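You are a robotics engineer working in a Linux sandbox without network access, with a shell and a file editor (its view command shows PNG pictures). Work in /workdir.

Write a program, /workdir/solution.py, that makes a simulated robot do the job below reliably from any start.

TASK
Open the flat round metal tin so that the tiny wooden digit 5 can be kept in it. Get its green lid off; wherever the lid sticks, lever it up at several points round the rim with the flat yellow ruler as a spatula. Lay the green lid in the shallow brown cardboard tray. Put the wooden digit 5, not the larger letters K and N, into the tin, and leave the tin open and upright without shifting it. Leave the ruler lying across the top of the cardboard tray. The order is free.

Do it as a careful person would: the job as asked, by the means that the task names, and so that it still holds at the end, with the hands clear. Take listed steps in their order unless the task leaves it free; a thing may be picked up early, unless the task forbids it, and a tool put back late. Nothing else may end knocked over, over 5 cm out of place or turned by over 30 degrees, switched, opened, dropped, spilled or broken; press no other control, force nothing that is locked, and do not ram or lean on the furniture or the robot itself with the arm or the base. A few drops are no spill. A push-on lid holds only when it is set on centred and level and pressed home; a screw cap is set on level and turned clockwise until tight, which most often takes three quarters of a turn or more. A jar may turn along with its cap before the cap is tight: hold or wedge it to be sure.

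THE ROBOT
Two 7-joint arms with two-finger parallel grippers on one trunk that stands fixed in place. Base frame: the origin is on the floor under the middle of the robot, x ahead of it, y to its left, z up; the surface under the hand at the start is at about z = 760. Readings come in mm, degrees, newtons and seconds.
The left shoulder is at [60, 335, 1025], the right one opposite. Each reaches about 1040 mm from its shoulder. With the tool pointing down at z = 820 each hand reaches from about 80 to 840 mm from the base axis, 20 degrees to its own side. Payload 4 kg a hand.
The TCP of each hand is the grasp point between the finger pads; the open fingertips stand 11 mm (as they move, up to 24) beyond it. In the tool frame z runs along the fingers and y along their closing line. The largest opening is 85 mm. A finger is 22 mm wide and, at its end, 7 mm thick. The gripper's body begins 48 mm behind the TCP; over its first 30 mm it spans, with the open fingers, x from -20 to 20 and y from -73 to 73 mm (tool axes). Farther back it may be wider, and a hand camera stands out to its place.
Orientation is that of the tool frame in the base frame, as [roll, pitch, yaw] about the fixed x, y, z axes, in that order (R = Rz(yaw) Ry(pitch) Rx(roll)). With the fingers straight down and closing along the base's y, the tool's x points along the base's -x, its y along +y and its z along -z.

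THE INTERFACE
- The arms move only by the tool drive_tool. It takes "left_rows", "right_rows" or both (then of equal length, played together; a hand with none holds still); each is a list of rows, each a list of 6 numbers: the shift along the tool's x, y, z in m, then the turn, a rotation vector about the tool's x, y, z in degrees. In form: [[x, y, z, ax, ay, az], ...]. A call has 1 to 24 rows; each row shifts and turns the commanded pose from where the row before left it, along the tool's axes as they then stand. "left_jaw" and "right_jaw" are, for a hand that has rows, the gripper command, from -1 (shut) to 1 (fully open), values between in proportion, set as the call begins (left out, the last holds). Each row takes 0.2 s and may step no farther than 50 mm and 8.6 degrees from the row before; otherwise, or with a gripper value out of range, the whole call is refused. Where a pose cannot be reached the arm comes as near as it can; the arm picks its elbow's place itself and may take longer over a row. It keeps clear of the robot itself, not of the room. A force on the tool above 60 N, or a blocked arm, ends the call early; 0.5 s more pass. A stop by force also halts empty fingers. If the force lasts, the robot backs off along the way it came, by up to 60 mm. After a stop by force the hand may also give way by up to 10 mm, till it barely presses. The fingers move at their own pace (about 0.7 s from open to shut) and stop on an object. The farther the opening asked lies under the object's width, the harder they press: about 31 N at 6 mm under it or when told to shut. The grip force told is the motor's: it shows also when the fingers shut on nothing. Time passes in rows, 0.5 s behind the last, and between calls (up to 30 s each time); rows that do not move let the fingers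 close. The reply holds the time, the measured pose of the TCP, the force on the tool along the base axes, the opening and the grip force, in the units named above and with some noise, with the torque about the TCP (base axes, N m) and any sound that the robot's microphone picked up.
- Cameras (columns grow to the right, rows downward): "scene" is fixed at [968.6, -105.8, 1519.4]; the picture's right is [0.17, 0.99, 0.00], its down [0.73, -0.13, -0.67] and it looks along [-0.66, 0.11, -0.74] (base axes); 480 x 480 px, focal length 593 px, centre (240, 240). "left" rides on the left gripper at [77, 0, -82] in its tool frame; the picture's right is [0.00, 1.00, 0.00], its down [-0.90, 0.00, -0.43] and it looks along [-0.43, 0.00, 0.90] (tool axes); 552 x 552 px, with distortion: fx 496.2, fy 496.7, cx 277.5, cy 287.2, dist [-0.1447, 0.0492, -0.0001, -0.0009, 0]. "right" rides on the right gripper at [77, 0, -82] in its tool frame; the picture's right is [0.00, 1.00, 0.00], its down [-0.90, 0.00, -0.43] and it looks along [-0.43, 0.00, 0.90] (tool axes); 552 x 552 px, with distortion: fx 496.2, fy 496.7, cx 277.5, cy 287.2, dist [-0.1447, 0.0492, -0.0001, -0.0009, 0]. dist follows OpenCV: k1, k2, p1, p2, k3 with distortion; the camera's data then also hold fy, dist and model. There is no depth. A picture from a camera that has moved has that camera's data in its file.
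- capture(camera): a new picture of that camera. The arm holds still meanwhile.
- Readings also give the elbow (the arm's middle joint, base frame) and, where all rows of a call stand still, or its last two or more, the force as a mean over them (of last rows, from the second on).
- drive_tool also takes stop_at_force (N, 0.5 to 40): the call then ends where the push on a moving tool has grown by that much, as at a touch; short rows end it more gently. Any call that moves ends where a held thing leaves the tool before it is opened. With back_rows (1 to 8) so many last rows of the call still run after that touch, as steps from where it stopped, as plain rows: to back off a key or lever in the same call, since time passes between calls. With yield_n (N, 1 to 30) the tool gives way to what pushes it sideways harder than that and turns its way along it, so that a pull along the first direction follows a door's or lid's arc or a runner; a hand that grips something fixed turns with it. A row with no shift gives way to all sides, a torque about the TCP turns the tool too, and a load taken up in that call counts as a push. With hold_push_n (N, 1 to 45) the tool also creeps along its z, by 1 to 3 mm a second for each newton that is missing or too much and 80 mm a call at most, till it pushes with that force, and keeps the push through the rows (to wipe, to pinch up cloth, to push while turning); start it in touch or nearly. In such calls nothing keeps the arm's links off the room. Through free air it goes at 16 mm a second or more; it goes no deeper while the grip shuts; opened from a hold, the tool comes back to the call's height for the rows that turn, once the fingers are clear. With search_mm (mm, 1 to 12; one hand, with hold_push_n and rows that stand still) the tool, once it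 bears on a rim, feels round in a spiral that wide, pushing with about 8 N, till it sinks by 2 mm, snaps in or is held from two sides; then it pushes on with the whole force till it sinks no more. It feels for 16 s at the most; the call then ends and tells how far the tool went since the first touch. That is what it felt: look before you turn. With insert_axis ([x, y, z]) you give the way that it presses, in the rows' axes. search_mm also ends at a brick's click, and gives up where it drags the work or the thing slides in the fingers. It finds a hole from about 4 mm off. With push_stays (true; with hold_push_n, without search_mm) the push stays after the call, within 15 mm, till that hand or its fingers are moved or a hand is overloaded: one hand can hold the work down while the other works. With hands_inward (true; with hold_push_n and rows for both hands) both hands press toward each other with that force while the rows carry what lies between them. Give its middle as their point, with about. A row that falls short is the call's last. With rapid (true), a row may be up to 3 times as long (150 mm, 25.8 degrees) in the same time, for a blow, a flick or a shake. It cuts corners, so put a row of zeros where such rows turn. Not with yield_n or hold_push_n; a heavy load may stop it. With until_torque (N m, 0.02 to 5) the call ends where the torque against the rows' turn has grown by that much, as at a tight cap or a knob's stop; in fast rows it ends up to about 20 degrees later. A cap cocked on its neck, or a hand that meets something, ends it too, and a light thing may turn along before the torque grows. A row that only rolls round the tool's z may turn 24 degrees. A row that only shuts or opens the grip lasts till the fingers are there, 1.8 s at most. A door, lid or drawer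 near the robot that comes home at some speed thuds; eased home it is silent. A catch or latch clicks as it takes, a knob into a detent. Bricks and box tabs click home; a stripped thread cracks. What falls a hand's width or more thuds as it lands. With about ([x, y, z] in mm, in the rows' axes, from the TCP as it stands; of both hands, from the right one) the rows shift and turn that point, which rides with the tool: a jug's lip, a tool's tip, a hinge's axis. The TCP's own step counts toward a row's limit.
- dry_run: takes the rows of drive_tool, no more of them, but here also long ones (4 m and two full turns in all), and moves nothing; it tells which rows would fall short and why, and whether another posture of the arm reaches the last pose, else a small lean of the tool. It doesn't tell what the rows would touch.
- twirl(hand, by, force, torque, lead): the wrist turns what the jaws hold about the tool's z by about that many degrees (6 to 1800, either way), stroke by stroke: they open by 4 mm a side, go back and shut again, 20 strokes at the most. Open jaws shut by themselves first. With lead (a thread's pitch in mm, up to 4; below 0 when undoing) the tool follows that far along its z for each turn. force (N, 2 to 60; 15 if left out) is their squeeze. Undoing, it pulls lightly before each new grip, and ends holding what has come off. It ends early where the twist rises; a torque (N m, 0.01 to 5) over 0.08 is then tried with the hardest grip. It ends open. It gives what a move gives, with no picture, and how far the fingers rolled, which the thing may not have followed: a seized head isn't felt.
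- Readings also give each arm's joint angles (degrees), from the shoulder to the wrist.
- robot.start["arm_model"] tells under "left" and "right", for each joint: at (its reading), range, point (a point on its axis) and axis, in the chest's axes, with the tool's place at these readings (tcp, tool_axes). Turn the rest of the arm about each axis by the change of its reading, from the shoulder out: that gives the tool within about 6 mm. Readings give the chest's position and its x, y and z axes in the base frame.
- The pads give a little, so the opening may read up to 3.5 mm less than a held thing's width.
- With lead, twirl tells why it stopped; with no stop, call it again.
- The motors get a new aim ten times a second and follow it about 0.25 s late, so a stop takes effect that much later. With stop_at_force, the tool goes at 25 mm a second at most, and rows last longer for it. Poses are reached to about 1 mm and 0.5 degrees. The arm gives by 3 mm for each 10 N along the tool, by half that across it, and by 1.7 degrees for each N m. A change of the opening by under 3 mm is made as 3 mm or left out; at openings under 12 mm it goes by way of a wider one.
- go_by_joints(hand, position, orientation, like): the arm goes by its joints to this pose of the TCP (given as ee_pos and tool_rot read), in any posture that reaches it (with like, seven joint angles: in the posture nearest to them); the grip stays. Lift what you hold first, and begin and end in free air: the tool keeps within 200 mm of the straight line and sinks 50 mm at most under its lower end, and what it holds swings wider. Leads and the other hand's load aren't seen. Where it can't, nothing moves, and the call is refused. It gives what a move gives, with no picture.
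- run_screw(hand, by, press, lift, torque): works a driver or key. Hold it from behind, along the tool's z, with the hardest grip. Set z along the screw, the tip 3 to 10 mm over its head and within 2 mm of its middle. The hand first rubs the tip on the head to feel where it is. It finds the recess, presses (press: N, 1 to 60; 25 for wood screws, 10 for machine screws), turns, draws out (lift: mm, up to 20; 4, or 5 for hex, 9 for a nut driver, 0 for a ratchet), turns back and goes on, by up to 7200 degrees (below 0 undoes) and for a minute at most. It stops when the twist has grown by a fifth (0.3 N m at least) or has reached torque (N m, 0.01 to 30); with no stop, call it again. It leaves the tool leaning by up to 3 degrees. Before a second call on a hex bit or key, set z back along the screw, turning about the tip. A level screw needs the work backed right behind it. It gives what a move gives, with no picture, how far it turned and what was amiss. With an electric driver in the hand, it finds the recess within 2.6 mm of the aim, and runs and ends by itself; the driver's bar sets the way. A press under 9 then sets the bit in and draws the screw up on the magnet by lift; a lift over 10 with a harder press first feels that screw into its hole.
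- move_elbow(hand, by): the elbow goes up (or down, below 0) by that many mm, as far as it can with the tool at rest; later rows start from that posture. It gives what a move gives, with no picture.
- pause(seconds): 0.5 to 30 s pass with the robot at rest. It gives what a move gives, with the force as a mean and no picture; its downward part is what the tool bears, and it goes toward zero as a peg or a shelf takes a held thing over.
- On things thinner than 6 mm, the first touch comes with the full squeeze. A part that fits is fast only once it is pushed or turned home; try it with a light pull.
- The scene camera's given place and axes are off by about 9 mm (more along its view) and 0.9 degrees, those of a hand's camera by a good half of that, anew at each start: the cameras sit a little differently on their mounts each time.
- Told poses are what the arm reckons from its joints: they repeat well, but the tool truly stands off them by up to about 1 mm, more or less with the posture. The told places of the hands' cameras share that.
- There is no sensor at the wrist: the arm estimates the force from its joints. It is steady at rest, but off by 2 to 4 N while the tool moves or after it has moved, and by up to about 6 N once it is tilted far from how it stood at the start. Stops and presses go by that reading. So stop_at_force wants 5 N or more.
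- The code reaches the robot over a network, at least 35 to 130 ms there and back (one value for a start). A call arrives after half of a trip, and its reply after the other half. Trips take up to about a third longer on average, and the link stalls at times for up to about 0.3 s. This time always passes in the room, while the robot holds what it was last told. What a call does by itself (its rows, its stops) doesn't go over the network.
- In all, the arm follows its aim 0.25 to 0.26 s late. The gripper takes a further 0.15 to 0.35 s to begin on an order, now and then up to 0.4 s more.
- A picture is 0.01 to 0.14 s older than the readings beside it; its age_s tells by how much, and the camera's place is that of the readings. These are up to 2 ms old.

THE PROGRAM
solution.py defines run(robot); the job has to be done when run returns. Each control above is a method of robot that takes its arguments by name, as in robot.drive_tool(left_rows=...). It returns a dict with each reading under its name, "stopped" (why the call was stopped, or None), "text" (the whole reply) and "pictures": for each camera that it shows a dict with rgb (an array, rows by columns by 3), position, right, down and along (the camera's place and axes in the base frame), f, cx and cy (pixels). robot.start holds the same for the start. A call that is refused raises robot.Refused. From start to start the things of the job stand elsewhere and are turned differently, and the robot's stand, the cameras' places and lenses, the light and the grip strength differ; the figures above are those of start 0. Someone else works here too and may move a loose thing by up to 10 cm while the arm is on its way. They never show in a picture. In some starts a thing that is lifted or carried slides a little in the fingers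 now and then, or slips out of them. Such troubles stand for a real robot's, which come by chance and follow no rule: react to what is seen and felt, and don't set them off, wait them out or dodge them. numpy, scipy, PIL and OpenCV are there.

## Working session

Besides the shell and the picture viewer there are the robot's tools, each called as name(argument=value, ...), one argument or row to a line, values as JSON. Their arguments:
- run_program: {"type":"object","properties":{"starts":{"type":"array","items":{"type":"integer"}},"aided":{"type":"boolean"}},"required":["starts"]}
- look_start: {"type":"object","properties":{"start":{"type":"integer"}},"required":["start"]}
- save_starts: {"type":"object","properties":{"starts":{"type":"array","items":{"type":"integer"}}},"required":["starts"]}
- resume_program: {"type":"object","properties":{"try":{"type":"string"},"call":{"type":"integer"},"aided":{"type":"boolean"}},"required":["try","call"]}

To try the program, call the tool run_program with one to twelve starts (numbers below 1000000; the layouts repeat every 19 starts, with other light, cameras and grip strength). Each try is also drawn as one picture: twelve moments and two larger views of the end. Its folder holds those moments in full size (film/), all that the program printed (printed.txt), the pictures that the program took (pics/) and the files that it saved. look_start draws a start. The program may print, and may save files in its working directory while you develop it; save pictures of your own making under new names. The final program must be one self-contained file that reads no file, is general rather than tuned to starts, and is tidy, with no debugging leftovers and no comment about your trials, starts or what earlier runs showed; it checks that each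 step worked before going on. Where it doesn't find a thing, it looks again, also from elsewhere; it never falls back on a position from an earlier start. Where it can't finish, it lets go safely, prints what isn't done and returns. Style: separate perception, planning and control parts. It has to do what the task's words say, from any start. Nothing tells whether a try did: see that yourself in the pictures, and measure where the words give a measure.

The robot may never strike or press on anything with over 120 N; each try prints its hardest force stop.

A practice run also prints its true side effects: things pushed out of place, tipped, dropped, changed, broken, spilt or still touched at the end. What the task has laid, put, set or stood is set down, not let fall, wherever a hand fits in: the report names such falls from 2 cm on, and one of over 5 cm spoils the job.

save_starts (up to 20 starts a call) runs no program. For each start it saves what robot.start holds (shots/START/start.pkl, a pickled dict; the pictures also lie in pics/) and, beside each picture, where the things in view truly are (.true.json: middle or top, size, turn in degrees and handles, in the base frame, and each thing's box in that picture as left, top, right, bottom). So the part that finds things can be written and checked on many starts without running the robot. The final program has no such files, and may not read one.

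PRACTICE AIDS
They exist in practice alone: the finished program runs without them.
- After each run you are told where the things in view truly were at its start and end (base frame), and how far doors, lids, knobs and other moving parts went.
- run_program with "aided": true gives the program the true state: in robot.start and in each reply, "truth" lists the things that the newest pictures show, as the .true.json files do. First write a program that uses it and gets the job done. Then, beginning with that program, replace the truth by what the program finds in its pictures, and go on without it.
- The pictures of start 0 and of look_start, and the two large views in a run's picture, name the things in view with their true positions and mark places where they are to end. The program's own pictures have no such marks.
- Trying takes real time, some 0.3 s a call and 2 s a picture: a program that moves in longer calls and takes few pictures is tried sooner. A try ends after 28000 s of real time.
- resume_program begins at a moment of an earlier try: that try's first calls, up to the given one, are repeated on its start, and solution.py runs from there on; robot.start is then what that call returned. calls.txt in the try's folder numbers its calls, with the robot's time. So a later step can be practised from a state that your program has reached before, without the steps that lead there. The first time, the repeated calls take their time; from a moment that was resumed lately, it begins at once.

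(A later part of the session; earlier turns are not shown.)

View /workdir/runs/023_start219/film.png

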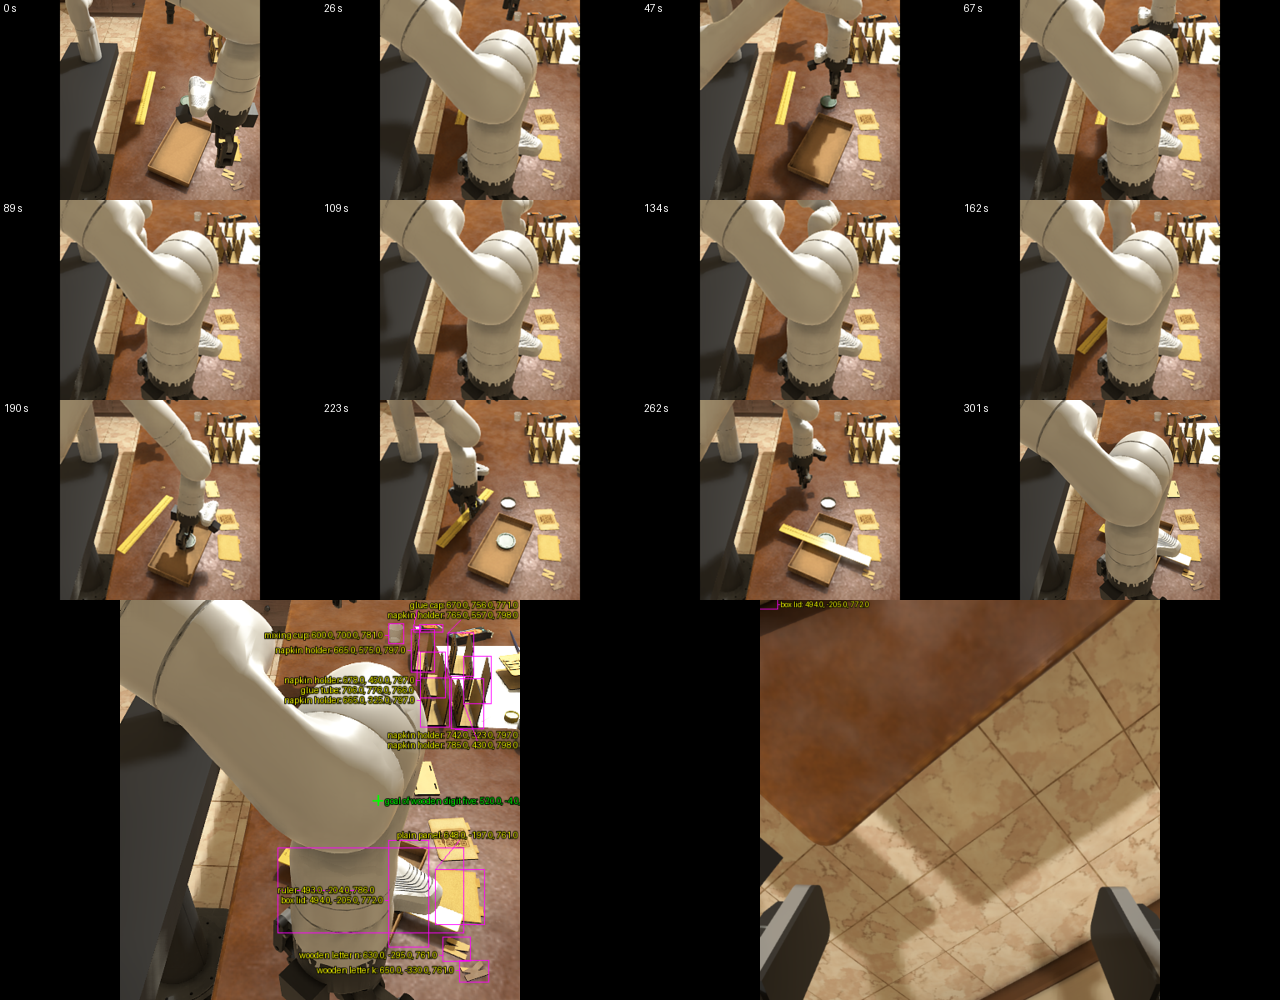

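View /workdir/dev/m.png

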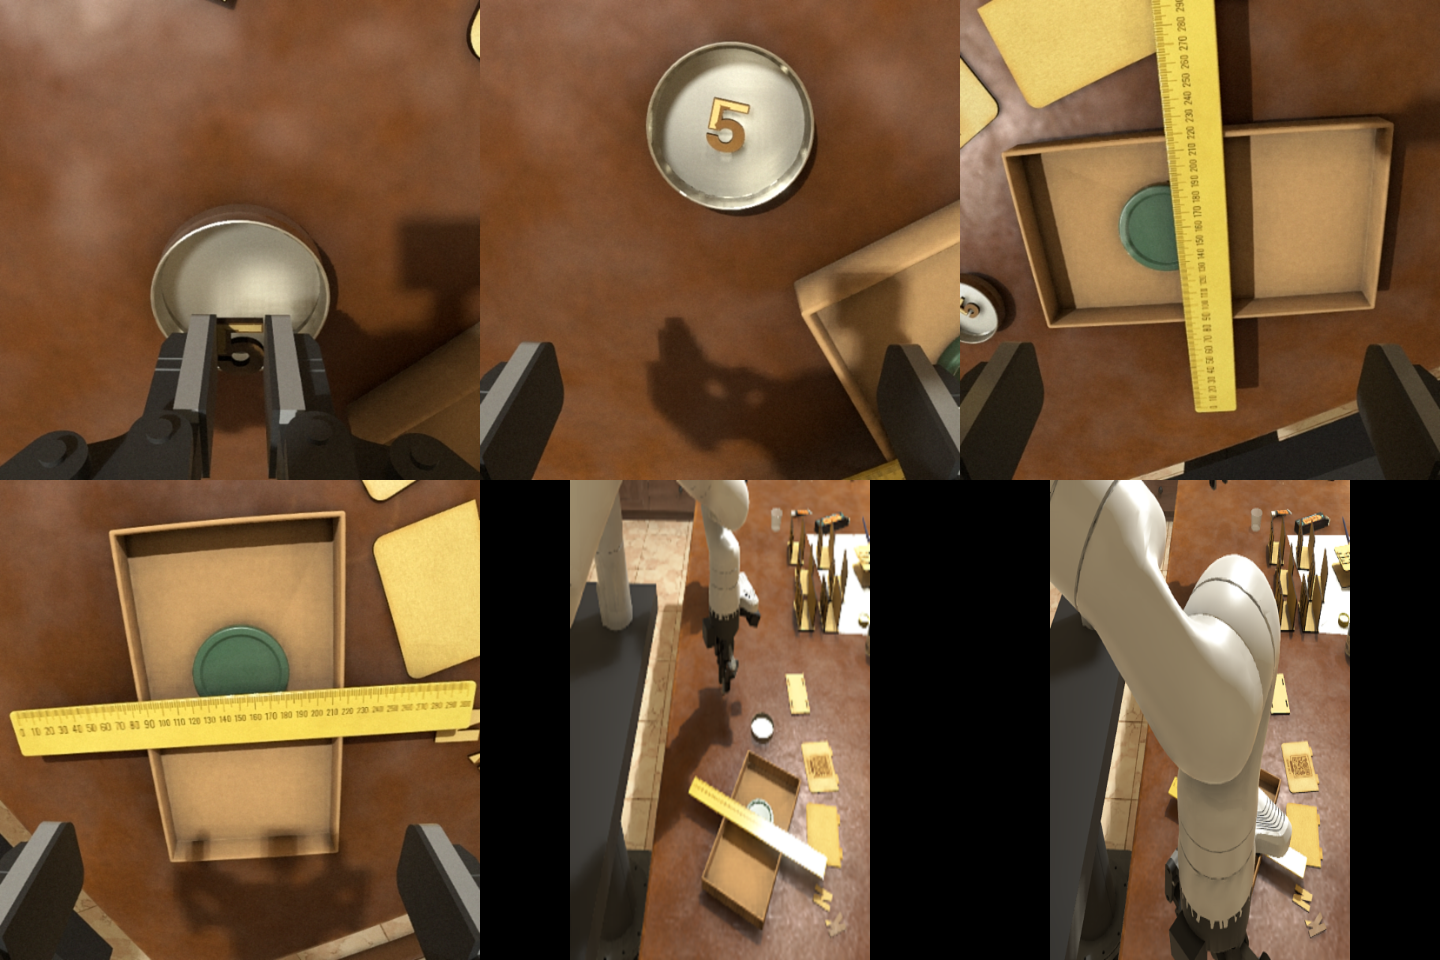

